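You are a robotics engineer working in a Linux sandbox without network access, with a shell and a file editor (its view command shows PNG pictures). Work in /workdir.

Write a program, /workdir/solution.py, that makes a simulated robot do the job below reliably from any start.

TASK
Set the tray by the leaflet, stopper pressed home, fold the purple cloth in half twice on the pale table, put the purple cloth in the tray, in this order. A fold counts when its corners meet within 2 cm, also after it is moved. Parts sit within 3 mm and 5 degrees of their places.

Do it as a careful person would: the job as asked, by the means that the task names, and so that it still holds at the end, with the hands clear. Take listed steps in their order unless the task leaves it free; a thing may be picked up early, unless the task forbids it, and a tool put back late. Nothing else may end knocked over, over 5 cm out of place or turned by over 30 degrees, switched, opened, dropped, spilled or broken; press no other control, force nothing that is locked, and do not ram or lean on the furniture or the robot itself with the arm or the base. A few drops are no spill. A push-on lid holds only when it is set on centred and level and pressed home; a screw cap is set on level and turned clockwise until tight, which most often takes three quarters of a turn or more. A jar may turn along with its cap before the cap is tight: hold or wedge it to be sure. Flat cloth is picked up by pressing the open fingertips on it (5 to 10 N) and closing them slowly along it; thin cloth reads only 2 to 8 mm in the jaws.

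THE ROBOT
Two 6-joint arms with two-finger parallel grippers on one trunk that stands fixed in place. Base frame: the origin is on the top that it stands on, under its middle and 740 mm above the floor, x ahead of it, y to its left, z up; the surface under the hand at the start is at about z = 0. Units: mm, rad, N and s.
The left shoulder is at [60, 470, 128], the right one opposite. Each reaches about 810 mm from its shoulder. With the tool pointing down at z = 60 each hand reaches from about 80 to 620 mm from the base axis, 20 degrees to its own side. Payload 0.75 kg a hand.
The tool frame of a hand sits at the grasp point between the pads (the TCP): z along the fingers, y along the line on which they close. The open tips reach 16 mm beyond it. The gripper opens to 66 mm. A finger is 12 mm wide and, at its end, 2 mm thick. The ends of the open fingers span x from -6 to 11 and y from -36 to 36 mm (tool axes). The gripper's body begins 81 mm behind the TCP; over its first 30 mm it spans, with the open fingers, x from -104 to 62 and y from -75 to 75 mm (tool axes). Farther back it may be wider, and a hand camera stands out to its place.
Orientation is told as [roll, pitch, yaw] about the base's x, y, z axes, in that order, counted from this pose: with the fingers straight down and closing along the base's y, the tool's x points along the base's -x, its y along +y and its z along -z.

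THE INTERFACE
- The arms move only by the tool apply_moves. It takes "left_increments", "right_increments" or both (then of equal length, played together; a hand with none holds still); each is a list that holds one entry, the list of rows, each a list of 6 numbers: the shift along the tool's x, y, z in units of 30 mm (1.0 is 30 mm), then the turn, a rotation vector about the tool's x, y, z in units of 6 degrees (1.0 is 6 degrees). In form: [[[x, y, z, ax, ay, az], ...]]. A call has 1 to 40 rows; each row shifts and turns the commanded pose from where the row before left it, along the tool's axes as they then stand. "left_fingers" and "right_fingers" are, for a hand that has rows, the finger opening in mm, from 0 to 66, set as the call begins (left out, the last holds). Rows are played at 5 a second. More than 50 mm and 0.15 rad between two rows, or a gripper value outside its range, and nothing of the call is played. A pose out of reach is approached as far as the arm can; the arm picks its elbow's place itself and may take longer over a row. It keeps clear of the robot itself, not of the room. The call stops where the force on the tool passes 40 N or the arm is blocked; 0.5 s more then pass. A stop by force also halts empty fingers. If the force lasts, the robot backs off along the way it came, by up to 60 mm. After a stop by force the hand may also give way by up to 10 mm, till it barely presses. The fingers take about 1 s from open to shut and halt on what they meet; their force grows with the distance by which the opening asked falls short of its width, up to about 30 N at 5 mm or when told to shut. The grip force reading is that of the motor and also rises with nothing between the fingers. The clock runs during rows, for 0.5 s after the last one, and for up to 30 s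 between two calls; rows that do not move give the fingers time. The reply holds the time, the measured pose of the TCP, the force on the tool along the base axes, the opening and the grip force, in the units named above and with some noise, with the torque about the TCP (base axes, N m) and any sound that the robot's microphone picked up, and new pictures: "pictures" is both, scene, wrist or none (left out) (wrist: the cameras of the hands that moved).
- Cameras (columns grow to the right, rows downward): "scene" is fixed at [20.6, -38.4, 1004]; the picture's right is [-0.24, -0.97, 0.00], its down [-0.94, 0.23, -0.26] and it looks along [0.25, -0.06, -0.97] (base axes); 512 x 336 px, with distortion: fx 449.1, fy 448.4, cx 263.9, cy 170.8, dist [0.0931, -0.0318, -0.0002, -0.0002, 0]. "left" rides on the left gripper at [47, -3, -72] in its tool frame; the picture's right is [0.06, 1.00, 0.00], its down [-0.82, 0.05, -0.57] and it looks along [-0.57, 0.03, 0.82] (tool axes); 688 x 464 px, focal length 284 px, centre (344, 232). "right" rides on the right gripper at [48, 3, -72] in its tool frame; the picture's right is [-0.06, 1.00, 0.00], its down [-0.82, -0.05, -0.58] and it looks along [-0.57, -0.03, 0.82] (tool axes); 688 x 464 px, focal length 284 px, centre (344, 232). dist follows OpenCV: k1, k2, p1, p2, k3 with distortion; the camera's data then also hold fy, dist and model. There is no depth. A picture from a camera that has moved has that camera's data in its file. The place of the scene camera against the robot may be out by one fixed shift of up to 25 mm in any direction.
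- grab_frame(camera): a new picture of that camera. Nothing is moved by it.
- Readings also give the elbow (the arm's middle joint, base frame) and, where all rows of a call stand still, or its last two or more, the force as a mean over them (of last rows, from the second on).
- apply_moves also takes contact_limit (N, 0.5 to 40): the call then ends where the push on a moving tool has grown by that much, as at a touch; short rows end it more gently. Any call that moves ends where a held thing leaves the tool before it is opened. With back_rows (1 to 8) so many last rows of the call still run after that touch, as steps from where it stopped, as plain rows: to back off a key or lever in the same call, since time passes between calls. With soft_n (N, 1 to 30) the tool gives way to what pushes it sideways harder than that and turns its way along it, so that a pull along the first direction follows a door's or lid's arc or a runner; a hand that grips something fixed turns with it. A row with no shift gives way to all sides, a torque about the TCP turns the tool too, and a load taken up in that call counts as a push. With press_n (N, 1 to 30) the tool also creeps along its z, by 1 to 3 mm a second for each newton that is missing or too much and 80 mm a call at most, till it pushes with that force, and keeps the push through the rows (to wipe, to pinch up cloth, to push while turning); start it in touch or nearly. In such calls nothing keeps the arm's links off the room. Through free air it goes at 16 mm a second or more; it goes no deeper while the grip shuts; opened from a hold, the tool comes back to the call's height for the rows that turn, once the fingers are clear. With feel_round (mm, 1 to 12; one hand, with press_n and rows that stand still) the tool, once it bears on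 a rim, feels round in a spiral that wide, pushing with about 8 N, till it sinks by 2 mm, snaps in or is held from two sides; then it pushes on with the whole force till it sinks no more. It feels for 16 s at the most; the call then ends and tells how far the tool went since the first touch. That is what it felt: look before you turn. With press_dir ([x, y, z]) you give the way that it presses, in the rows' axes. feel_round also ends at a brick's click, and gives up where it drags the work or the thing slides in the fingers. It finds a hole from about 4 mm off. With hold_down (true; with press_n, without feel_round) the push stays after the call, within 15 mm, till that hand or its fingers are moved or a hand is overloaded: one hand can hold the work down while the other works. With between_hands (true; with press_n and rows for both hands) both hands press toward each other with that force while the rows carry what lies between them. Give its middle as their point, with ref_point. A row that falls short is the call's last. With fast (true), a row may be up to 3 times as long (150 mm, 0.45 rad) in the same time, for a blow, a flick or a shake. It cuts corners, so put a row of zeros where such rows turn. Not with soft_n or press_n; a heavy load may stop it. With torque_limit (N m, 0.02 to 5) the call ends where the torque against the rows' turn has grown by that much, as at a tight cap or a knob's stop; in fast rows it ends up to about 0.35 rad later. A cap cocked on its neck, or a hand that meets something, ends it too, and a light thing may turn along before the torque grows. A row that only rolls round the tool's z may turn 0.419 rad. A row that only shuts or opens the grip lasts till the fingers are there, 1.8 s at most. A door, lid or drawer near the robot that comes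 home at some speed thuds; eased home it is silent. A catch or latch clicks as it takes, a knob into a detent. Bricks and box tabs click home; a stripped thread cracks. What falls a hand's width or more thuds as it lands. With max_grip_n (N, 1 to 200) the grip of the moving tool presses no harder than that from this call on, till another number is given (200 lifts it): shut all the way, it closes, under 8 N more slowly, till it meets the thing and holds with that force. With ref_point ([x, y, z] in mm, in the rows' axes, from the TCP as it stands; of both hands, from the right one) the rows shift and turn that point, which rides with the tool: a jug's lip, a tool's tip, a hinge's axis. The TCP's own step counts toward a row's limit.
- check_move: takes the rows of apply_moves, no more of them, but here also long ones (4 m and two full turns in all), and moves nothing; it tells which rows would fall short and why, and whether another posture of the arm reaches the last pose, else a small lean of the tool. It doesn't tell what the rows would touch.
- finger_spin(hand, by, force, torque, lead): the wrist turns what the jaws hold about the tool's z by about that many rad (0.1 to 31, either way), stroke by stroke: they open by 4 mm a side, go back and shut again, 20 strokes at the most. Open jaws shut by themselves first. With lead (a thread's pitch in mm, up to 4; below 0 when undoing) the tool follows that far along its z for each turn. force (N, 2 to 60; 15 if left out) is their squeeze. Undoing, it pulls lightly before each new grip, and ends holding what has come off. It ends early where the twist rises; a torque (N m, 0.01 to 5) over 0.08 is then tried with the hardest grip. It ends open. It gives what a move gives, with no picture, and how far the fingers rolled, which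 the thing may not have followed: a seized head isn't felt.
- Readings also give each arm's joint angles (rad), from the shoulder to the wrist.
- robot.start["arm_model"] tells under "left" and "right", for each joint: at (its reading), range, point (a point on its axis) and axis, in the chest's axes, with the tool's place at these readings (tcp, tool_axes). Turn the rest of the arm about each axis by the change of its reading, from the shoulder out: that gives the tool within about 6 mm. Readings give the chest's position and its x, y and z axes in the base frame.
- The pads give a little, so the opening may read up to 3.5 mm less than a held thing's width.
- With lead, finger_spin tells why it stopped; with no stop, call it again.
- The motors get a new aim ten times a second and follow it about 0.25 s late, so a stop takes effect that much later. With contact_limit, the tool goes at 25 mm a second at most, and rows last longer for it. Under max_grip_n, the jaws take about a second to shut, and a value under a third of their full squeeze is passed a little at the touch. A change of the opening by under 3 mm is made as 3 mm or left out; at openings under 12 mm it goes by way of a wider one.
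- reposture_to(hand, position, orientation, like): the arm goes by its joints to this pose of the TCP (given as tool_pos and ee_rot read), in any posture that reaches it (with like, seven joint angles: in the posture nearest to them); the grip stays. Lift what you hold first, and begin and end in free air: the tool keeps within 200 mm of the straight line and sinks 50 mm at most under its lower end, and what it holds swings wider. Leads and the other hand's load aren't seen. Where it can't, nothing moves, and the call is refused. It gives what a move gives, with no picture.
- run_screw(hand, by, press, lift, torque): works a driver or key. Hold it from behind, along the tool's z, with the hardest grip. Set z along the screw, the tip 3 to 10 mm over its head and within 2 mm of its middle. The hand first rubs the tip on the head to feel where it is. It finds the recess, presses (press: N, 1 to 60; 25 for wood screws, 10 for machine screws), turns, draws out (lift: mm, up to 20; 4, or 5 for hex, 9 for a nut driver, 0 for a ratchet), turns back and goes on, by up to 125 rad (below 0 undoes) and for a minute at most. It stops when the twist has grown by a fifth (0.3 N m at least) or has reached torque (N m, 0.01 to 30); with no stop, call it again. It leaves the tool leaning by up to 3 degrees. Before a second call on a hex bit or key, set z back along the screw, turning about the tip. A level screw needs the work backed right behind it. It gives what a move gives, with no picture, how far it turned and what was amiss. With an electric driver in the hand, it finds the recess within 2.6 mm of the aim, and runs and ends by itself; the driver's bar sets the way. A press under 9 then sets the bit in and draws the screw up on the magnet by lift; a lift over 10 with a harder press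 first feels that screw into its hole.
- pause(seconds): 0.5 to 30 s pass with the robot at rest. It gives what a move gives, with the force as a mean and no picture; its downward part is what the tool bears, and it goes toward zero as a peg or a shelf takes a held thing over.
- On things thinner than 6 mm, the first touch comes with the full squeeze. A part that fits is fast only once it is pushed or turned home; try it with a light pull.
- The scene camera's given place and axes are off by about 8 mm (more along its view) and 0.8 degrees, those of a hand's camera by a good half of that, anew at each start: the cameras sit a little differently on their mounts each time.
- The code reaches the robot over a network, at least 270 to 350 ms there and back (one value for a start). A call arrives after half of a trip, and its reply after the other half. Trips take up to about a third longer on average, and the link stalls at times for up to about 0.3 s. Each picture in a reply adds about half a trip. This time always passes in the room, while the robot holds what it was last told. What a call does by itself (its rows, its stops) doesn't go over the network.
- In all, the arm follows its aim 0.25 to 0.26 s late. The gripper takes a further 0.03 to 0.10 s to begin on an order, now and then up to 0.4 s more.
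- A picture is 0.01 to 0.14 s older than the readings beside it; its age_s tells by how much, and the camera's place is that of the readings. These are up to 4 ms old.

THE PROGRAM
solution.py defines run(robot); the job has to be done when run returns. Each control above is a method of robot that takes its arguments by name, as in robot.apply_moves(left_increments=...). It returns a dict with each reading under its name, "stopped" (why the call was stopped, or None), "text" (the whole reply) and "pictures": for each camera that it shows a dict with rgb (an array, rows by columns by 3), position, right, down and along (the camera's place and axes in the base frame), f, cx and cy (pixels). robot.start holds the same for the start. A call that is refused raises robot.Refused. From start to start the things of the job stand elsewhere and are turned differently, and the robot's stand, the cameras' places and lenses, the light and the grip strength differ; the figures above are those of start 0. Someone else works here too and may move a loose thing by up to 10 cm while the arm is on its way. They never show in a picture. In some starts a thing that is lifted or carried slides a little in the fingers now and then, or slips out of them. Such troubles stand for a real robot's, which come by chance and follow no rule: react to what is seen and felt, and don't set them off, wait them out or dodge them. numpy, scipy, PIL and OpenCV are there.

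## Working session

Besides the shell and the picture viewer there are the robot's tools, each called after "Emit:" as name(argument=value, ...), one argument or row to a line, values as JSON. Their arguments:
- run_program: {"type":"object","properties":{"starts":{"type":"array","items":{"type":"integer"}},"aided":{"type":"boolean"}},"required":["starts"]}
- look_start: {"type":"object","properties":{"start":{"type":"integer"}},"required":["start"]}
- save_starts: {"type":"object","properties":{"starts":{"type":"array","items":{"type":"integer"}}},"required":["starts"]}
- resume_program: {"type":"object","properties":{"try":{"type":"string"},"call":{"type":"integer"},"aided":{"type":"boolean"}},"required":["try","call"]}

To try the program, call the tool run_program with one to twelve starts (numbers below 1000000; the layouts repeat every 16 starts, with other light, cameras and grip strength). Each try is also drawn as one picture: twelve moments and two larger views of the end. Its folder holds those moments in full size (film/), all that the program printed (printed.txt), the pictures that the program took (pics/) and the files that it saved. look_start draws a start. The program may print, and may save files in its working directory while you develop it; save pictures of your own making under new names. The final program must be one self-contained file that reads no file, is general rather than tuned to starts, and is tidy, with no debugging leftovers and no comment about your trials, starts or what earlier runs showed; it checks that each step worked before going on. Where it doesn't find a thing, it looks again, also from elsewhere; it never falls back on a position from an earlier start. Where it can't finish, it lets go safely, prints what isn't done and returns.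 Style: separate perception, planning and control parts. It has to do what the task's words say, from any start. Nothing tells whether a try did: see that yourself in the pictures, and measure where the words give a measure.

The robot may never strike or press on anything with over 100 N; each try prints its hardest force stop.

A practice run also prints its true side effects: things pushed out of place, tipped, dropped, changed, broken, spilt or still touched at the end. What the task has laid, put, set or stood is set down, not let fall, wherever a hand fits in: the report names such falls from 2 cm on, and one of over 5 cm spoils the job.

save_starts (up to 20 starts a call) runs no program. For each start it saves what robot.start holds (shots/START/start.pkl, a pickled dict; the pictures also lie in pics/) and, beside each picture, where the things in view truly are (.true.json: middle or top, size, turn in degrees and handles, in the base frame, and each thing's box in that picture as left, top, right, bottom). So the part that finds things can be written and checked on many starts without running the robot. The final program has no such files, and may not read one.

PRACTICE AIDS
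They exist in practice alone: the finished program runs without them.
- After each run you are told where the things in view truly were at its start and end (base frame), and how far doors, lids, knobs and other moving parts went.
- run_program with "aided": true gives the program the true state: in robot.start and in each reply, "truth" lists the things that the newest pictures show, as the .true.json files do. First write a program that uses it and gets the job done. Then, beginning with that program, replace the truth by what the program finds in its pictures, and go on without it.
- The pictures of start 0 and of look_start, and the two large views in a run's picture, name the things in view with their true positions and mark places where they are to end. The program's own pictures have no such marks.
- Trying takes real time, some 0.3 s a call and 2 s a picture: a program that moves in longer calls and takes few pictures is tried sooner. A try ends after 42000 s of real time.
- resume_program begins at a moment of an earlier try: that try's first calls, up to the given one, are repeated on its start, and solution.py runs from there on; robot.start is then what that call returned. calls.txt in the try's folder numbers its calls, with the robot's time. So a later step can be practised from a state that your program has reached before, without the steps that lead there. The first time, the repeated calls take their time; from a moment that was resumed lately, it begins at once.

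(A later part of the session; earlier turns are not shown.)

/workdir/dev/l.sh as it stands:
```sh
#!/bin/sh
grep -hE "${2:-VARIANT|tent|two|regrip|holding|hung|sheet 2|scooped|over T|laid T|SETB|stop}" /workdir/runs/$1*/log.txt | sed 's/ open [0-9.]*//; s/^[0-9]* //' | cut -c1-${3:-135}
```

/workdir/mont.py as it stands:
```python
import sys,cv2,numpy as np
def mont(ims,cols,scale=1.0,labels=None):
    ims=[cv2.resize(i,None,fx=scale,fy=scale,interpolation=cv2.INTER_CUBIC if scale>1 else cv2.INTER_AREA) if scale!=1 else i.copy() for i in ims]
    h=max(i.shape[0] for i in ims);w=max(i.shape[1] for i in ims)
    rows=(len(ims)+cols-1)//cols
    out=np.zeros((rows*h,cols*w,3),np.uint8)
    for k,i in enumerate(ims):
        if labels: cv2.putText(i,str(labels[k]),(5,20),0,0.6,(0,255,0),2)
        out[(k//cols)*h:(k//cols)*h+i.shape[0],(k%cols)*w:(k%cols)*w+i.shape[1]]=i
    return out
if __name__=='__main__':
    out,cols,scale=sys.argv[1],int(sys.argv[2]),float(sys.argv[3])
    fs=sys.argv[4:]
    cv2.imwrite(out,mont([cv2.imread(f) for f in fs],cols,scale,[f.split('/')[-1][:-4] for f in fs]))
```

View /workdir/v/a.png

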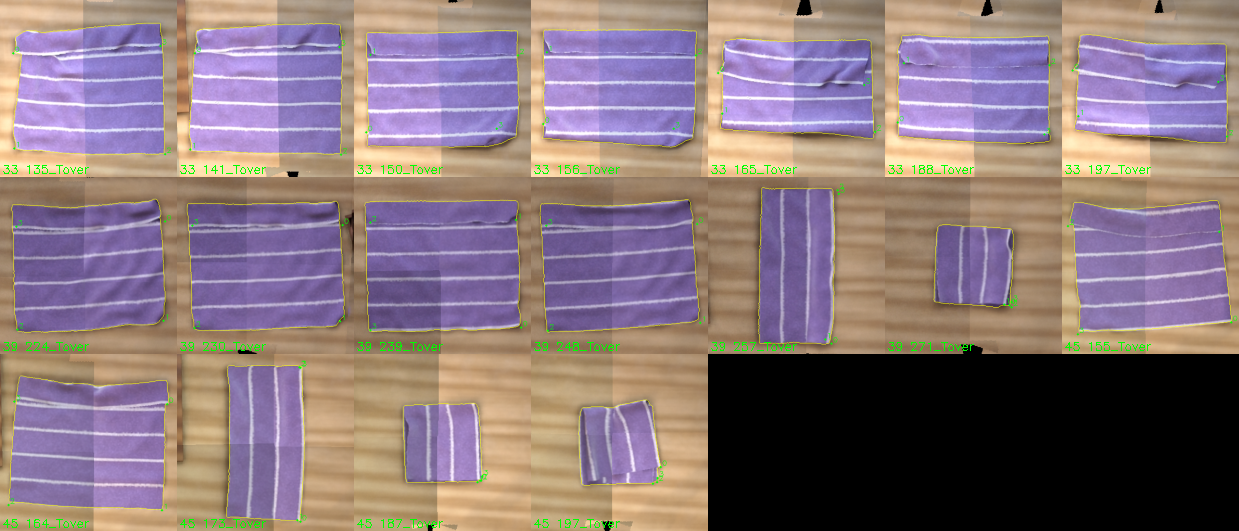

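```bash
cd /workdir
for r in 056_start39 056_start45 054 055; do echo == $r; grep -hE -A1 "sheet 2|step|scooped" runs/$r*/log.txt | grep -E "step|scooped" | sed 's/^[0-9]* t=[0-9]* //; s/cloth (.*top/top/' | cut -c1-100; grep -hE -B1 "sheet 2" runs/$r*/log.txt | grep overview | sed 's/.*top/top/'; done; dev/l.sh 056_start33 'stroke' 140 | head -5; cat dev/f6.py
```

```text
== 056_start39
step 30.5 5.23 -0.606 [8.8 10.5 0.6]
step 24.7 1.59 -0.868 [10.1 14.2 2.0]
step 19.4 -1.21 -1.08 [8.7 13.5 1.1]
step 13.7 -0.74 -0.872 [5.1 7.7 0.1]
scooped 2.4 TRUE pairs 9 10 max 19 top 34
top 19
== 056_start45
step 30.2 2.44 1.09 [8.0 11.8 -0.2]
step 24.2 1.21 0.899 [8.3 11.5 0.5]
step 18.5 -0.978 1.21 [8.4 11.2 1.1]
step 14.2 0.851 0.289 [8.2 8.3 12.2]
scooped 1.8 TRUE pairs 8 9 max 35 top 31
step 27 3.07 1 [5.7 4.8 10.9]
step 22.5 -1.6 1.5 [5.0 7.2 -1.4]
step 18.5 0.426 0.503 [0.8 0.5 4.2]
step 14 0.146 1.86 [4.7 6.8 -0.9]
scooped 2.5 TRUE pairs 8 8 max 41 top 54
top 15
top 17
== 054
step 30 4.32 3.02 [7.7 9.5 0.4]
step 25.2 1.43 2.86 [9.4 11.1 1.6]
step 19.2 -1.67 2.47 [8.3 10.5 1.2]
step 12.8 -1.32 2.3 [1.4 1.9 5.5]
scooped 2.8 TRUE pairs 3 4 max 8 top 27
top 13
== 055
step 30 3.49 2.97 [0.6 -1.6 3.6]
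step 25.2 1.94 2.81 [9.6 11.7 1.7]
step 19.2 -1.09 2.55 [8.2 10.5 0.8]
step 13.6 -0.356 3.14 [8.7 11.5 -0.5]
scooped 2.8 TRUE pairs 4 4 max 8 top 29
top 12
t=749 stroke 26.4 [25.4 -26.2 1.4] [4.4 -7.4 2.3]
t=750 stroke 40.3 [21.0 -22.5 1.4] [3.3 -7.7 2.2]
t=751 stroke 53 [17.3 -16.8 1.4] [3.3 -8.3 2.0]
t=752 stroke 65.8 [12.9 -13.0 1.6] [3.9 -7.2 4.4]
t=754 stroked cloth (317 163 15) (132 172 16) (122 -118 1) (329 -115 2) top 19
import cv2,glob,sys; sys.path.insert(0,'/workdir')
from mont import mont
fs=[f for r in sys.argv[1:] for f in sorted(glob.glob(f'runs/{r}*/d*')) if '_tent_' in f or '_two_' in f or '_scoop_' in f]
cv2.imwrite('v/a.png',mont([cv2.resize(cv2.imread(f)[0:340,170:520],(260,252)) for f in fs],min(len(fs),6),1))
```

```bash
cd /workdir && ls && wc -l src/* && cat build.sh && cat src/90_main.py src/85_dev.py src/86_common.py
```

```text
__pycache__
build.sh
dev
kin0.py
last.sh
mont.py
pics
runs
shots
solution.py
src
start0
v
   177 src/10_geometry.py
   299 src/20_calibration.py
   375 src/25_parts_seeing.py
   236 src/30_cloth_seeing.py
   267 src/40_planning.py
   236 src/45_cloth_planning.py
   230 src/60_control.py
   130 src/65_crew.py
   303 src/70_tray_work.py
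   463 src/75_cloth_work.py
    74 src/85_dev.py
    14 src/86_common.py
    39 src/90_main.py
  2843 total
#!/bin/sh
# usage: build.sh dev/main.py  (dev build)
cd /workdir; cat src/[0-8]*.py "$1" dev/wrap.py > solution.py; python3 -m py_compile solution.py
# =============================================================================
# The job
# =============================================================================

def do_job(crew, left_to_do):
    views = crew.calibrate()
    crew.map_room(views)
    tray, cloth = TrayWork(crew, views), ClothWork(crew)

    def check_tray():
        if not tray.confirm():
            tray.look_again()
            tray.set_tray(cloth.move_off)
            crew.room.cloth = None

    tray.set_tray(cloth.move_off)
    check_tray()
    left_to_do.pop(0)
    say("TRAY SET", cloth.centre); pickle.dump(room_state(crew), open("room.pkl", "wb"))  #D
    cloth.do(check_tray)
    check_tray()
    left_to_do.pop(0)


def run(robot):
    robot = Spy(robot)  #D
    crew = Crew(robot)
    left_to_do = ["setting the tray", "folding the cloth and putting it in the tray"]
    try:
        do_job(crew, left_to_do)
    except (Unfinished, robot.Refused) as problem:
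        print(f"Not done: {' and '.join(left_to_do)} ({problem}).")
    try:
        crew.put_everything_down()
        if crew.room and crew.room.shirt:
            crew.park(*HANDS)
    except (Unfinished, robot.Refused) as problem:
        print(f"The hands could not be parked ({problem}).")
    say("END", left_to_do, spread(), cl())  #D
import pickle, os, time, sys
DEV = dict(attempts=3, n=0, views=[], log=[])
def keep(view, tag=""):
    DEV["n"] += 1
    name = f"d{DEV['n']:03d}_{tag}_{view.hand}"
    cv2.imwrite(name + ".png", view.rgb[:, :, ::-1])
    d = {k: getattr(view, k) for k in ("hand", "f", "centre", "q", "opening", "cast")}; d["camera"] = (view.camera.p, view.camera.R); d["tool"] = (view.tool.p, view.tool.R)
    d["name"] = name; d["truth"] = DEV.get("truth"); d["clock"] = DEV.get("clock")
    DEV["views"].append(d)
    pickle.dump(DEV["views"], open("views.pkl", "wb"))
    return view
class Spy:
    def __init__(s, robot): s.r = robot; s.start = robot.start; s.Refused = robot.Refused; s.note(robot.start); s.n = 0
    def note(s, r):
        if r.get("truth"): DEV["truth"] = {**(DEV.get("truth") or {}), **{t["name"]: t for t in r["truth"]}}
        if "clock" in r: DEV["clock"] = r["clock"]
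    def __getattr__(s, k):
        f = getattr(s.r, k)
        def g(*a, **kw):
            r = f(*a, **kw); s.note(r); DEV["log"].append((k, kw, {a_: b for a_, b in r.items() if a_ not in ("pictures", "text")})); s.n += 1; DEV["calls"] = s.n
            if r.get("stopped") or "out of reach" in r["text"]: say("  [stop]", r.get("stopped"), [l for l in r["text"].split("\n") if "out of reach" in l])
            for l in r["text"].split("\n"):
                if "sound" in l or "heard" in l: say("  [snd]", l)
            return r
        return g
np.set_printoptions(precision=1, suppress=True, linewidth=200)
def fmt(x):
    if isinstance(x, (tuple, list)): return "(" + " ".join(map(fmt, x)) + ")"
    if isinstance(x, (float, np.floating)): return f"{x:.3g}"
    if isinstance(x, np.ndarray): return "[" + " ".join(f"{v:.1f}" if abs(v) < 30 else f"{v:.0f}" for v in x.ravel()) + "]"
    return str(x)
def say(*a):
    open("log.txt", "a").write(f"{DEV.get('calls')} t={DEV.get('clock') or 0:.0f} " + " ".join(map(fmt, a)) + "\n")
    if DEV.get("echo"): print(" ".join(map(fmt, a)))


def dump(): pickle.dump(DEV["log"], open("log.pkl", "wb"))
def save_cal(rig, name): pickle.dump({h: (a.offsets, a.mount.p, a.mount.R, a.nominal_mount.p, a.nominal_mount.R) for h, a in rig.arms.items()}, open(name, "wb"))
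def load_cal(rig, name):
    for h, (o, p, R, p0, R0) in pickle.load(open(name, "rb")).items(): rig.arms[h].offsets, rig.arms[h].mount = o, Pose(p, R)
def scene(rig, tag=""):
    DEV["n"] += 1
    cv2.imwrite(f"d{DEV['n']:03d}_{tag}_scene.png", rig.robot.grab_frame(camera="scene")["pictures"]["scene"]["rgb"][:, :, ::-1])
def corners(): return np.array(DEV["truth"]["purple cloth"]["own_corners"])
def spread():
    t = (DEV.get("truth") or {}).get("purple cloth")
    if not t: return ""
    c = corners(); d = sorted(dist(c[i], c[j]) for i in range(4) for j in range(i))
    return "TRUE pairs %.0f %.0f max %.0f" % (d[0], d[1], d[-1])
def cl():
    t = (DEV.get("truth") or {}).get("purple cloth")
    return t and "cloth " + " ".join("(%d %d %d)" % tuple(c) for c in t['own_corners']) + f" open {t['lies_open']} top {t['top_z']:.0f}"


def resumed(robot, cal):
    real = robot.start
    robot.start = pickle.load(open("/workdir/shots/0/start.pkl", "rb"))
    rig = Rig(robot); load_cal(rig, f"/workdir/runs/{cal}/cal.pkl")
    rig.reply = real if "left_tool_pos" in real else robot.pause(seconds=0.5)
    for a in rig.arms.values(): a.read(rig.reply); a.rebase(None, None); a.goal = a.pose
    return rig
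NAMES = {"flask": "teal flask", "stopper": "cork stopper", "bowl": "dipping bowl"}
def show(p):
    if p is None: return "None"
    t = (DEV.get("truth") or {}).get(NAMES.get(p.shape.name))
    return f"{p.shape.name} {fmt(p.centre)} tilt {np.degrees(p.tilt):.0f} sup {p.support:.2f}" + (f" | err {fmt(p.centre - t['centre'])} {t['tilt']}" if t else "")
def room_state(crew):
    r = crew.room
    return dict(leaflet=(r.leaflet.foot, r.leaflet.slant), tray=(r.tray.size, r.tray.centre, r.tray.yaw), board=(r.board.size, r.board.centre, r.board.yaw), shirt=r.shirt.tree.data, parts={s.name: (p.centre, p.axis, p.support) for s, p in r.parts.items()})
def resumed_crew(robot, run):
    crew = Crew.__new__(Crew); crew.rig = resumed(robot, run); crew.arms = crew.rig.arms; d = pickle.load(open(f"/workdir/runs/{run}/room.pkl", "rb"))
    shirt = Heap.__new__(Heap); shirt.tree = cKDTree(d["shirt"])
    crew.room = Room(Leaflet(*d["leaflet"]), Slab(*d["tray"]), Slab(*d["board"]), shirt, None, {s: Part(s, *d["parts"][s.name]) for s in [*SEATS, *RINGS]})
    return crew
def show_top(top, tag="top", marks=(), box=(40, 560, -420, 330)):
    im = top.rgb[:, :, ::-1].copy()
    for p in (top.outline - top.CORNER).astype(int): im[p[0], p[1]] = (0, 255, 255)
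    x0, x1, y0, y1 = box; y0 = max(y0, -520)
    im = np.ascontiguousarray(im[x0:x1, int(y0 - top.CORNER[1]):int(y1 - top.CORNER[1])][::-1, ::-1])
    px = lambda c: (int(y1 - 1 - c[1]), int(x1 - 1 - c[0]))
    if DEV.get("truth") and "purple cloth" in DEV["truth"]:
        for k, c in enumerate(corners()):
            cv2.circle(im, px(c), 2, (0, 255, 0), -1); cv2.putText(im, f"{k}", px(c + [3, -3, 0]), 0, .45, (0, 255, 0), 1)
    for m in marks: cv2.drawMarker(im, px(m), (0, 0, 255), cv2.MARKER_TILTED_CROSS, 8)
    for x in range(100, 600, 100): cv2.putText(im, str(x), (0, x1 - x + 4), 0, .35, (0, 255, 255), 1)
    for y in range(-400, 400, 100): cv2.putText(im, str(y), (y1 - y - 12, 10), 0, .35, (0, 255, 255), 1)
    DEV["n"] += 1; cv2.imwrite(f"d{DEV['n']:03d}_{tag}.png", im)
```

```bash
cd /workdir && cat src/75_cloth_work.py | head -520
```

```text
# =============================================================================
# Control: the cloth
# =============================================================================

class Rumpled(Setback):
    """The cloth has to be spread anew. Its argument is the view that shows this."""


@dataclass
class Hold:
    """A hand's pinch on the cloth."""
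    axes: np.ndarray    # of the hand when it pinched
    body: float         # heading from the pinch into the cloth at that time
    span: float         # the opening for letting go

    def axes_for(self, body):
        """The hand's axes at which the cloth leaves the pinch toward a heading."""
        return turn((body - self.body) * UP) @ self.axes


class ClothWork:
    """Spreads the cloth, folds it twice and lays it in the tray."""

    def __init__(self, crew):
        self.crew, self.rig, self.arms, self.room = crew, crew.rig, crew.arms, crew.room
        self.holds = {}
        self.attempts = 0

    @property
    def centre(self):
        return work_centre(self.room)

    # ---- looking -------------------------------------------------------------

    def overview(self):
        """The cloth from above, from four places over the work area."""
        views, (x, y) = [], self.centre
        self.rise(HANDS)
        for ahead in (-70, 60):
            self.rig.move({hand: Pose(np.array([x + ahead, y + 150 * side, 245]),
                                      hand_axes(-side * np.pi / 2, 0.08)) for hand, side in SIDE.items()},
                          fingers=dict.fromkeys(HANDS, FULL_OPEN), rest=2, pictures="wrist")
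            views += [self.rig.picture(hand) for hand in HANDS]
        [keep(v, "over") for v in views]; show_top(TopView(views), "Tover"); say("overview", cl())  #D
        return TopView(views)

    def wide_view(self):
        """The cloth wherever it lies."""
        self.crew.park(*HANDS)
        return TopView(self.crew.look_round(SURVEY))

    def close_view(self, hand, xy, yaw, height=120):
        """The cloth round a place, from one hand."""
        pose = leaning(self.room, self.arms[hand], at(xy - 25 * along(yaw), height), hand_axes(yaw))
        return TopView([self.crew.look(hand, pose, opening=FULL_OPEN)], self.room.level(xy) + 1.5)

    def tray_view(self):
        """The cloth in the tray, looking along each of its four edges from straight above."""
        box, views = self.room.compartment, []
        for quarter, aside in ((0, 70), (0, -70), (1, 80), (1, -80)):
            yaw = wrap(box.yaw, np.pi / 2) + quarter * np.pi / 2
            xy = box.centre - 30 * along(yaw) + aside * along(yaw + np.pi / 2)
            stand = leaning(self.room, self.arms["right"], at(xy, 170), hand_axes(yaw))
            views.append(self.crew.look("right", stand, opening=FULL_OPEN))
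        return TopView(views, TRAY_FLOOR + 2.5, True)

    # ---- handling ------------------------------------------------------------

    def rise(self, hands, level=110):
        low = {hand: raised(self.arms[hand], self.arms[hand].pose, level) for hand in hands
               if self.arms[hand].pose.p[2] < level - 10}
        if low:
            self.rig.move(low)

    def touch_down(self, poses, span):
        """Presses open finger tips on the cloth. Returns the poses that are then commanded."""
        def lifted(heights):
            return {hand: pose.shifted(heights[hand] * UP) for hand, pose in poses.items()}

        self.rig.move({hand: route(self.room, self.arms[hand], pose, hand_points(span))
                       for hand, pose in lifted(dict.fromkeys(poses, 60)).items()},
                      fingers=dict.fromkeys(poses, span))
        self.rig.move(lifted(dict.fromkeys(poses, 25)))
        self.rig.settle(lifted(dict.fromkeys(poses, 25)), 1.0, 2)
        depths = dict.fromkeys(poses, -1.5)
        for _ in range(5):
            pressed = lifted(depths)
            self.rig.move(pressed, step=10, touching=True)
            lags = {hand: self.arms[hand].pose.p[2] - pressed[hand].p[2] for hand in poses}
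            light = [hand for hand in poses
                     if lags[hand] < 2 or lags[hand] < 5.5 and self.arms[hand].force[2] < 6]
            if not light:
                break
            for hand in light:
                depths[hand] -= max(3.2 - lags[hand], 1.5)
        return pressed

    def lift_off(self, poses):
        """Lifts shut fingers just clear of the table. Returns the hands that hold cloth."""
        for _ in range(3):
            if not self.rig.move({hand: pose.shifted(10 * UP) for hand, pose in poses.items()}, step=8,
                                 rest=4, fingers=dict.fromkeys(poses, 0), touching=True):
                break
        for hand in poses:
            self.arms[hand].rebase(None, None)
        return [hand for hand in poses if self.arms[hand].opening > 1.0]

    def pinch(self, poses, span):
        """Pinches the cloth up with one hand or both. Returns the hands that hold it."""
        self.touch_down(poses, span)
        t0 = DEV["clock"]; down = [(self.arms[h].tips - poses[h].apply(TIPS), self.arms[h].force[2]) for h in poses]  #D
        self.rig.fingers(dict.fromkeys(poses, 0), rows=2)
        first = [self.arms[h].opening for h in poses]  #D
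        holding = self.lift_off(poses)
        say("pinch", list(poses), span, down, DEV["clock"] - t0, first, [self.arms[h].opening for h in poses])  #D
        return holding

    def take(self, hand, xy, body, at_tip, prefer=None):
        """Looks closely and pinches the cloth at a tip, across the line that halves it, or near xy."""
        arm = self.arms[hand]
        for span in (40, 44, 50, 56):
            yaw = pinch_pose(self.room, arm, xy + 25 * at_tip * along(body), body, prefer)[1]
            top = self.close_view(hand, xy + 25 * at_tip * along(body), yaw)
            if at_tip:
                xy = top.tip(-along(body), xy)
            spot = top.pinch_spot(xy + TIP_INSET * at_tip * along(body), body, span, 5 if at_tip else 7)
            show_top(top, "aim", [spot], box=(max(0, int(xy[0]) - 90), max(0, int(xy[0]) - 90) + 180, int(xy[1]) - 90, int(xy[1]) + 90))  #D
            if elbow_room(self.room, spot) < span / 2 + 8:
                break
            pose, prefer = pinch_pose(self.room, arm, spot, body, yaw)
            if self.pinch({hand: pose}, span):
                self.holds[hand] = Hold(hand_axes(prefer), body, span)
                return
        raise Setback("the cloth cannot be pinched up")

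    def carry(self, paths, bodies, step=20, rest=1, tilts=None):
        """Moves the pinches through points; the cloth is to leave them toward the given headings."""
        self.rig.move({hand: [leaning(self.room, self.arms[hand], point, tilt @ self.holds[hand].axes_for(body))
                              for point, body, tilt in zip(points, np.broadcast_to(bodies[hand], len(points)),
                                                           tilts or itertools.repeat(np.eye(3)))]
                       for hand, points in paths.items()}, step=step, rest=rest)
        say("holding", [(h, self.arms[h].opening, self.arms[h].grip) for h in paths])  #D
        if any(self.arms[hand].opening < 1.0 for hand in paths):
            raise Setback("the cloth has slipped out of the fingers")

    def drape(self, folds, width):
        """Lifts the crease that the hands hold `width` apart, lays the cloth down by it and lets go."""
        left, right = (self.arms[hand].tips[:2] for hand in HANDS)
        plan = plan_drape(self.room, folds)
        lifts, lays = plan.stations((left + right) / 2, heading(left - right))
        for stations, step, rest in ((lifts, 20, 5), (lays, 15, 1)):
            self.carry({hand: [station.tips(side, width) for station in stations]
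                        for hand, side in SIDE.items()},
                       {hand: [station.across + np.pi * (side > 0) for station in stations]
                        for hand, side in SIDE.items()}, step, rest, [station.tilt for station in stations])
            say("hung" if rest > 1 else "laid", folds, self.arms["left"].tips, cl()); rest > 1 and scene(self.rig, "hung")  #D
        if plan.tilt:
            self.release(HANDS, False)
        else:
            self.stroke_down(HANDS, plan.way)

    def stroke_down(self, hands, way):
        """Lets go of a crease that has been laid, and strokes it flat toward a heading."""
        arms = {hand: self.arms[hand] for hand in hands}
        self.rig.fingers(dict.fromkeys(hands, 12), rows=2)
        self.rig.move({hand: leaning(self.room, arm, arm.tips + at(30 * along(way), 6), arm.pose.R)
                       for hand, arm in arms.items()}, step=10, touching=True)
        self.draw_back(hands)

    def draw_back(self, hands):
        for hand in hands:
            del self.holds[hand]
        self.rig.move({hand: raised(self.arms[hand], backed_off(self.arms[hand].pose, 70), 0)
                       for hand in hands}, step=20)

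    def release(self, hands, press=True):
        """Lets go and draws back; with `press`, the tips open along the table."""
        if press:
            self.rig.move({hand: tips_at(at(self.arms[hand].tips, 0.0), self.arms[hand].pose.R)
                           for hand in hands}, step=8, touching=True)
        self.rig.fingers({hand: self.holds[hand].span for hand in hands}, rows=2)
        self.draw_back(hands)

    def lay_aside(self):
        """After a setback: lowers what the hands still hold over the work area, and lets go."""
        (x, y), self.holds = self.centre, {}
        holding = [hand for hand, arm in self.arms.items() if arm.shut and 0.6 < arm.opening < 14]
        try:
            if len(holding) == 1 and self.arms[holding[0]].tips[2] > 40:
                hand, arm = holding[0], self.arms[holding[0]]
                self.crew.park(OTHER[hand])
                axes, end = hand_axes(arm.pose.yaw), (x, y + 70 * SIDE[hand])
                points = at(arm.tips, max(arm.tips[2], 300)), at(end, 300), at(end, 50)
                self.rig.move({hand: [leaning(self.room, arm, point, axes) for point in points]}, step=20)
        except Setback:
            pass
        self.crew.put_everything_down()

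    def move_off(self, part):
        """Lifts the heap off a part, or just away if the part is unknown, and lowers it elsewhere."""
        room, heap = self.room, self.room.cloth
        if not len(heap.base):
            raise Setback("the cloth cannot be seen")
        near = heap.base.mean(0) if part is None else part.centre[:2]
        spots = heap.base[(heap.distance(at_level(heap.base, 28)) < 2)
                          & (room.clearance(at_level(heap.base, 30)) > 28)]
        xy = min(spots if len(spots) else heap.base, key=lambda spot: dist(spot, near))
        hand = "left" if xy[1] > -10 else "right"
        self.crew.park(OTHER[hand])
        line = heading(near - xy)
        try:
            pose, yaw = pinch_pose(room, self.arms[hand], xy, line)
        except Setback:
            line = self.arms[hand].bearing(xy)
            pose, yaw = pinch_pose(room, self.arms[hand], xy, line)
        if not (self.pinch({hand: pose}, 40) or self.pinch({hand: pose}, 50)):
            raise Setback("the cloth cannot be pinched up")
        self.holds[hand] = Hold(hand_axes(yaw), line, 44)
        places, gaps = room.free_spots((250, 400), (-140, 80), cloth=False)
        gaps = np.minimum(gaps, np.linalg.norm(places - near, axis=1) - 30)
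        place = places[np.argmax(np.minimum(gaps, 130) + 0.15 * places[:, 0])]
        self.carry({hand: [at(xy, 160), at(xy, 340), at(place, 370)]}, {hand: line}, 20, 3)
        self.carry({hand: [at(place, 200), at(place, 55)]}, {hand: line})
        self.release([hand], False)

    # ---- spreading -----------------------------------------------------------

    def stretch_out(self, hand):
        """Lays the cloth out in a line by one pinch. Returns a view, its far tip and its length."""
        side, (x, y), arm = SIDE[hand], self.centre, self.arms[hand]
        body = {hand: -side * np.pi / 2}
        start, end = np.array([x - 30, y - side * 110]), np.array([x - 30, y + side * 300])
        self.crew.park(OTHER[hand])
        lift = 300 if self.room.tray.aside(arm.tips) < -10 and arm.tips[2] < 35 else 120
        self.carry({hand: [at(arm.tips, lift), at((x - 30, y), 420)]}, body, 30, 4)
        self.carry({hand: laying_path(start, end, 375, 50)}, body, 25)
        top = self.close_view(OTHER[hand], end - (0, side * 290), side * np.pi / 2, 200)
        tip = top.far_tip(arm.tips[:2], body[hand])
        show_top(top, "Tline", [tip]); say("line", hand, dist(tip, arm.tips[:2]) + 0.5 * arm.tips[2], cl())  #D
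        return top, tip, dist(tip, arm.tips[:2]) + 0.5 * arm.tips[2]

    def take_second_hem(self, hand):
        """With the cloth held near two opposite corners, one hand changes to a corner between them.

        Laid down by both pinches, the cloth trails that corner. Returns whether the hand has it.
        """
        other, side, (x, y) = OTHER[hand], SIDE[hand], self.centre
        half = dist(self.arms[hand].tips, self.arms[other].tips) / 2
        lanes, bodies = {hand: y + side * half, other: y - side * half}, {hand: -side * 1.9, other: side * 2.4}
        self.carry({name: [at((x, lane), 260)] for name, lane in lanes.items()}, bodies, 25, 4)
        self.carry({name: laying_path(np.array([115, lanes[name]]), np.array([x + 130, lanes[name]]), 210, height)
                    for name, height in ((hand, 20), (other, 42))}, bodies)
        self.release([hand], False)
        top = self.close_view(hand, np.array([x - 70, y + side * 15]), -side * 0.6, 200)
        corner = top.corner(top.tip((-1, 0)))
        grip = hem_grip(top, corner, side * np.pi / 2)
        show_top(top, "Tpair", [corner.point]); say("pair", dist(corner.point, self.arms[other].tips[:2]), cl())  #D
        if not (grip and 250 < dist(corner.point, self.arms[other].tips[:2]) < 310):
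            return False
        self.take(hand, *grip, False, grip[1])
        return True

    def spread(self, top):
        """Goes hand over hand until it holds a crease along one hem, and lays the cloth open by it."""
        grips = first_grips(self.room, self.arms, top)
        if not grips:
            raise Setback("the cloth lies where the fingers cannot take it")
        first = grips[self.attempts // 2 % min(len(grips), 3)]
        hand = first.hand
        show_top(top, "Tfirst", [first.xy]); say("SPREAD", self.attempts, hand, first.xy, first.at_tip, len(grips), cl())  #D
        self.crew.park(OTHER[hand])
        self.take(hand, first.xy, first.body, first.at_tip)
        for _ in range(8):
            top, tip, length = self.stretch_out(hand)
            grip = length > 315 and hem_grip(top, top.corner(tip), 0.0)
            if grip:
                self.take(OTHER[hand], *grip, False, grip[1])
                if self.take_second_hem(hand):
                    return self.drape(0, CLOTH - 26)
            else:
                self.release([hand], False)
                self.crew.park(hand)
                self.take(OTHER[hand], tip, top.inward(tip, 60), True)
            hand = OTHER[hand]
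        raise Setback("no two corners of the cloth can be found")

    def stroke_out(self, hand, corner, gap):
        """Flattens a corner that is turned up: one finger pins the cloth, the other sweeps outward."""
        inward = along(corner.bisector)
        xy = corner.point + (gap + 30) * inward
        pose = pinch_pose(self.room, self.arms[hand], xy, corner.bisector + np.pi / 2)[0]
        down = self.touch_down({hand: pose}, 14)[hand]
        for opening in np.linspace(14, FULL_OPEN, 5)[1:]:
            self.rig.move({hand: down.shifted(at((7 - opening / 2) * inward, 0))},
                          fingers={hand: opening}, touching=True)
            say("stroke", self.arms[hand].opening, self.arms[hand].tips - at(corner.point, 0), self.arms[hand].force)  #D
        self.rig.move({hand: backed_off(self.arms[hand].pose, 30)}, step=15, touching=True)
        self.arms[hand].rebase(None, None)
        keep(self.rig.look(hand), "stroked"); say("stroked", cl())  #D

    def open_view(self):
        top = self.overview()
        if not top.opened:
            raise Rumpled(top)
        return top

    def smooth(self):
        """Turns the open cloth over until the near hem and the one on the flap have both been seen clean."""
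        flap_is_clean = False
        for turns in range(6):
            top = self.open_view()
            for hand, ear in top.ears().items():
                self.stroke_out(hand, ear, top.gap(ear.point))
            if top.ears():
                top = self.open_view()
            if top.ears() and turns > 1:
                break
            if flap_is_clean and top.hem_is_clean() and top.opened.size[0] > CLOTH - FLAP - 9:
                return top
            if self.fold(top, top.opened, 0):
                flap_is_clean = top.hem_is_clean()
        else:
            top = self.overview()
        raise Rumpled(top)

    # ---- folding and stowing -------------------------------------------------

    def still_there(self, top, poses):
        """Brings the hands over their poses and looks whether the cloth lies as it did."""
        self.rig.move({hand: pose.shifted(60 * UP) for hand, pose in poses.items()}, pictures="wrist")
        [keep(self.rig.picture(hand), "hover") for hand in poses]  #D
        return TopView([self.rig.picture(hand) for hand in poses]).agrees_with(top)

    def take_crease(self, poses, bodies):
        """Pinches a single layer with both hands."""
        holding = self.pinch(poses, 44)
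        if len(holding) < 2:
            holding += self.pinch({hand: pose for hand, pose in poses.items() if hand not in holding}, 48)
        self.holds = {hand: Hold(poses[hand].R, bodies[hand], 44) for hand in holding}

    def take_ridge(self, poses, bodies):
        """Takes two layers with both hands.

        Only where the layers are joined does a pinch get both. Lifted there, they rise into a
        ridge, which the other hand clamps at its foot.
        """
        first = closed_side(self.room)
        second = OTHER[first]
        if not (self.pinch({first: poses[first]}, 50) or self.pinch({first: poses[first]}, 50)):
            return
        self.holds[first] = Hold(poses[first].R, bodies[first], 14)
        ridge = sloping(poses, first)
        self.rig.move({first: ridge[first], second: ridge[second].shifted(40 * UP)}, step=10)
        for height, opening in ((5, 56), (11, 30), (17, 16), (22, 0)):
            lifted = {hand: pose.shifted(height * UP) for hand, pose in ridge.items()}
            self.rig.move(lifted, step=10 if opening > 50 else 2, fingers={second: opening}, touching=True)
            keep(self.rig.look(second), "tent"); say("tent", self.arms[first].opening, self.arms[second].opening, cl())  #D
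        self.rig.fingers({second: 0}, rows=2)
        if self.arms[second].opening > 1.0:
            self.holds[second] = Hold(poses[second].R, bodies[second], 14)
        keep(self.rig.look(first), "two")  #D

    def fold(self, top, sheet, folds):
        """Lays the cloth anew so that it has so many folds; with none, it is turned over.

        Returns False if it has been left lying, because it was moved or a pinch has failed.
        """
        ends = crease_ends(self.room, top, sheet, folds)
        poses = crease_poses(self.room, self.arms, ends)
        for hand, pose in poses.items():
            self.crew.travel(hand, pose.shifted((0, SIDE[hand] * 110, 90)), opening=FULL_OPEN)
        if self.still_there(top, poses):
            take = self.take_crease if folds < 2 else self.take_ridge
            take(poses, {hand: heading(ends[OTHER[hand]] - ends[hand]) for hand in HANDS})
        taken = len(self.holds) == 2
        if taken:
            self.drape(folds, dist(*ends.values()) - 2)
        elif self.holds:
            self.release(list(self.holds))
        self.rig.move({hand: raised(arm, arm.pose.shifted((0, SIDE[hand] * 100, 0)), 130)
                       for hand, arm in self.arms.items()})
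        return taken

    def scoop(self, pose, outward, span):
        """Clamps all layers of a fold: the inner finger stays put and the outer one sweeps the edge up."""
        arm = self.arms["right"]
        anchor, lead = pose.apply(TIPS)[:2] - span / 2 * along(outward), 0.0
        down = self.touch_down({"right": pose}, span)["right"]
        for opening in np.linspace(span, 14, 5)[1:]:
            goal = down.shifted(at(((opening - span) / 2 - lead) * along(outward), 0))
            self.rig.move({"right": goal}, fingers={"right": opening}, touching=True)
            creep = (arm.tips[:2] - anchor) @ along(outward) - arm.opening / 2
            lead = np.clip(lead + 0.7 * creep, -4, 6)
            say("step", arm.opening, creep, arm.tips[2], arm.force)  #D
        goal = goal.shifted(at(-4 * along(outward), 0))
        self.rig.move({"right": goal}, fingers={"right": 0}, touching=True, rest=4)
        self.rig.fingers({"right": 0}, rows=2)
        self.lift_off({"right": arm.pose})
        keep(self.rig.look("right"), "scoop"); say("scooped", arm.opening, spread(), cl())  #D

    def stow(self, top, sheet, depth):
        """Carries the packet by its last fold into the tray. Returns False if it is still on the table."""
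        arm, span, outward = self.arms["right"], depth + 9, sheet.yaw
        pose, yaw = scoop_pose(self.room, arm, top.edge(sheet.centre, along(outward)), outward, depth, span)
        self.crew.park("left")
        self.crew.travel("right", pose.shifted(70 * UP), opening=FULL_OPEN)
        if not self.still_there(top, {"right": pose}):
            return False
        self.scoop(pose, outward, span)
        self.holds["right"] = Hold(hand_axes(yaw), outward + np.pi, 14)
        if not 1.9 < arm.opening < 5.6:
            self.stroke_down(["right"], outward)
            return False
        path, ways = stowing_path(self.room, arm.tips[:2], outward)
        for k in range(0, len(path), 5):  #D
            self.carry({"right": path[k:k + 5]}, {"right": ways[k:k + 5] + np.pi}, 14); keep(self.rig.look("right"), "scoop"); say("over", spread(), cl())  #D
        self.stroke_down(["right"], ways[-1])
        return True

    def is_stowed(self):
        """Whether the cloth lies within the compartment, with the outline of a good double fold."""
        top = self.tray_view()
        show_top(top, "Ttray", box=(40, 560, -520, 230)); say("tray", cl())  #D
        return bool(top.folded(2)) and self.room.compartment.aside(top.outline).max() < 3

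    def fold_and_stow(self, before_stowing):
        """Folds the open cloth twice and lays it in the tray, looking at it after each step."""
        folds, depths = 0, [26, 22, 29]
        top = self.smooth()
        sheet = top.opened
        for _ in range(8):
            if folds < 2:
                folds += self.fold(top, sheet, folds + 1)
            else:
                before_stowing()
                if self.stow(top, sheet, depths.pop(0)):
                    if self.is_stowed():
                        return
                    raise Setback("the cloth does not lie well in the tray")
            top = self.overview()
            sheet = top.folded(folds) if folds else top.opened and top.hem_is_clean() and top.opened
            if not sheet or not depths:
                break
        raise Rumpled(top)

    def do(self, before_stowing):
        """Starts afresh from spreading until the folded cloth is seen in the tray."""
        top = None
        for self.attempts in range(12):
            if self.attempts >= DEV["attempts"]: break  #D
            self.room.cloth = None
            try:
                self.spread(top or self.wide_view())
                return self.fold_and_stow(before_stowing)
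            except Rumpled as rumpled:
                top = rumpled.args[0]
            except Setback:
                say("SETBACK", sys.exc_info()[1])  #D
                self.lay_aside()
                top = None
        raise Unfinished("the cloth is not folded twice and in the tray")
```

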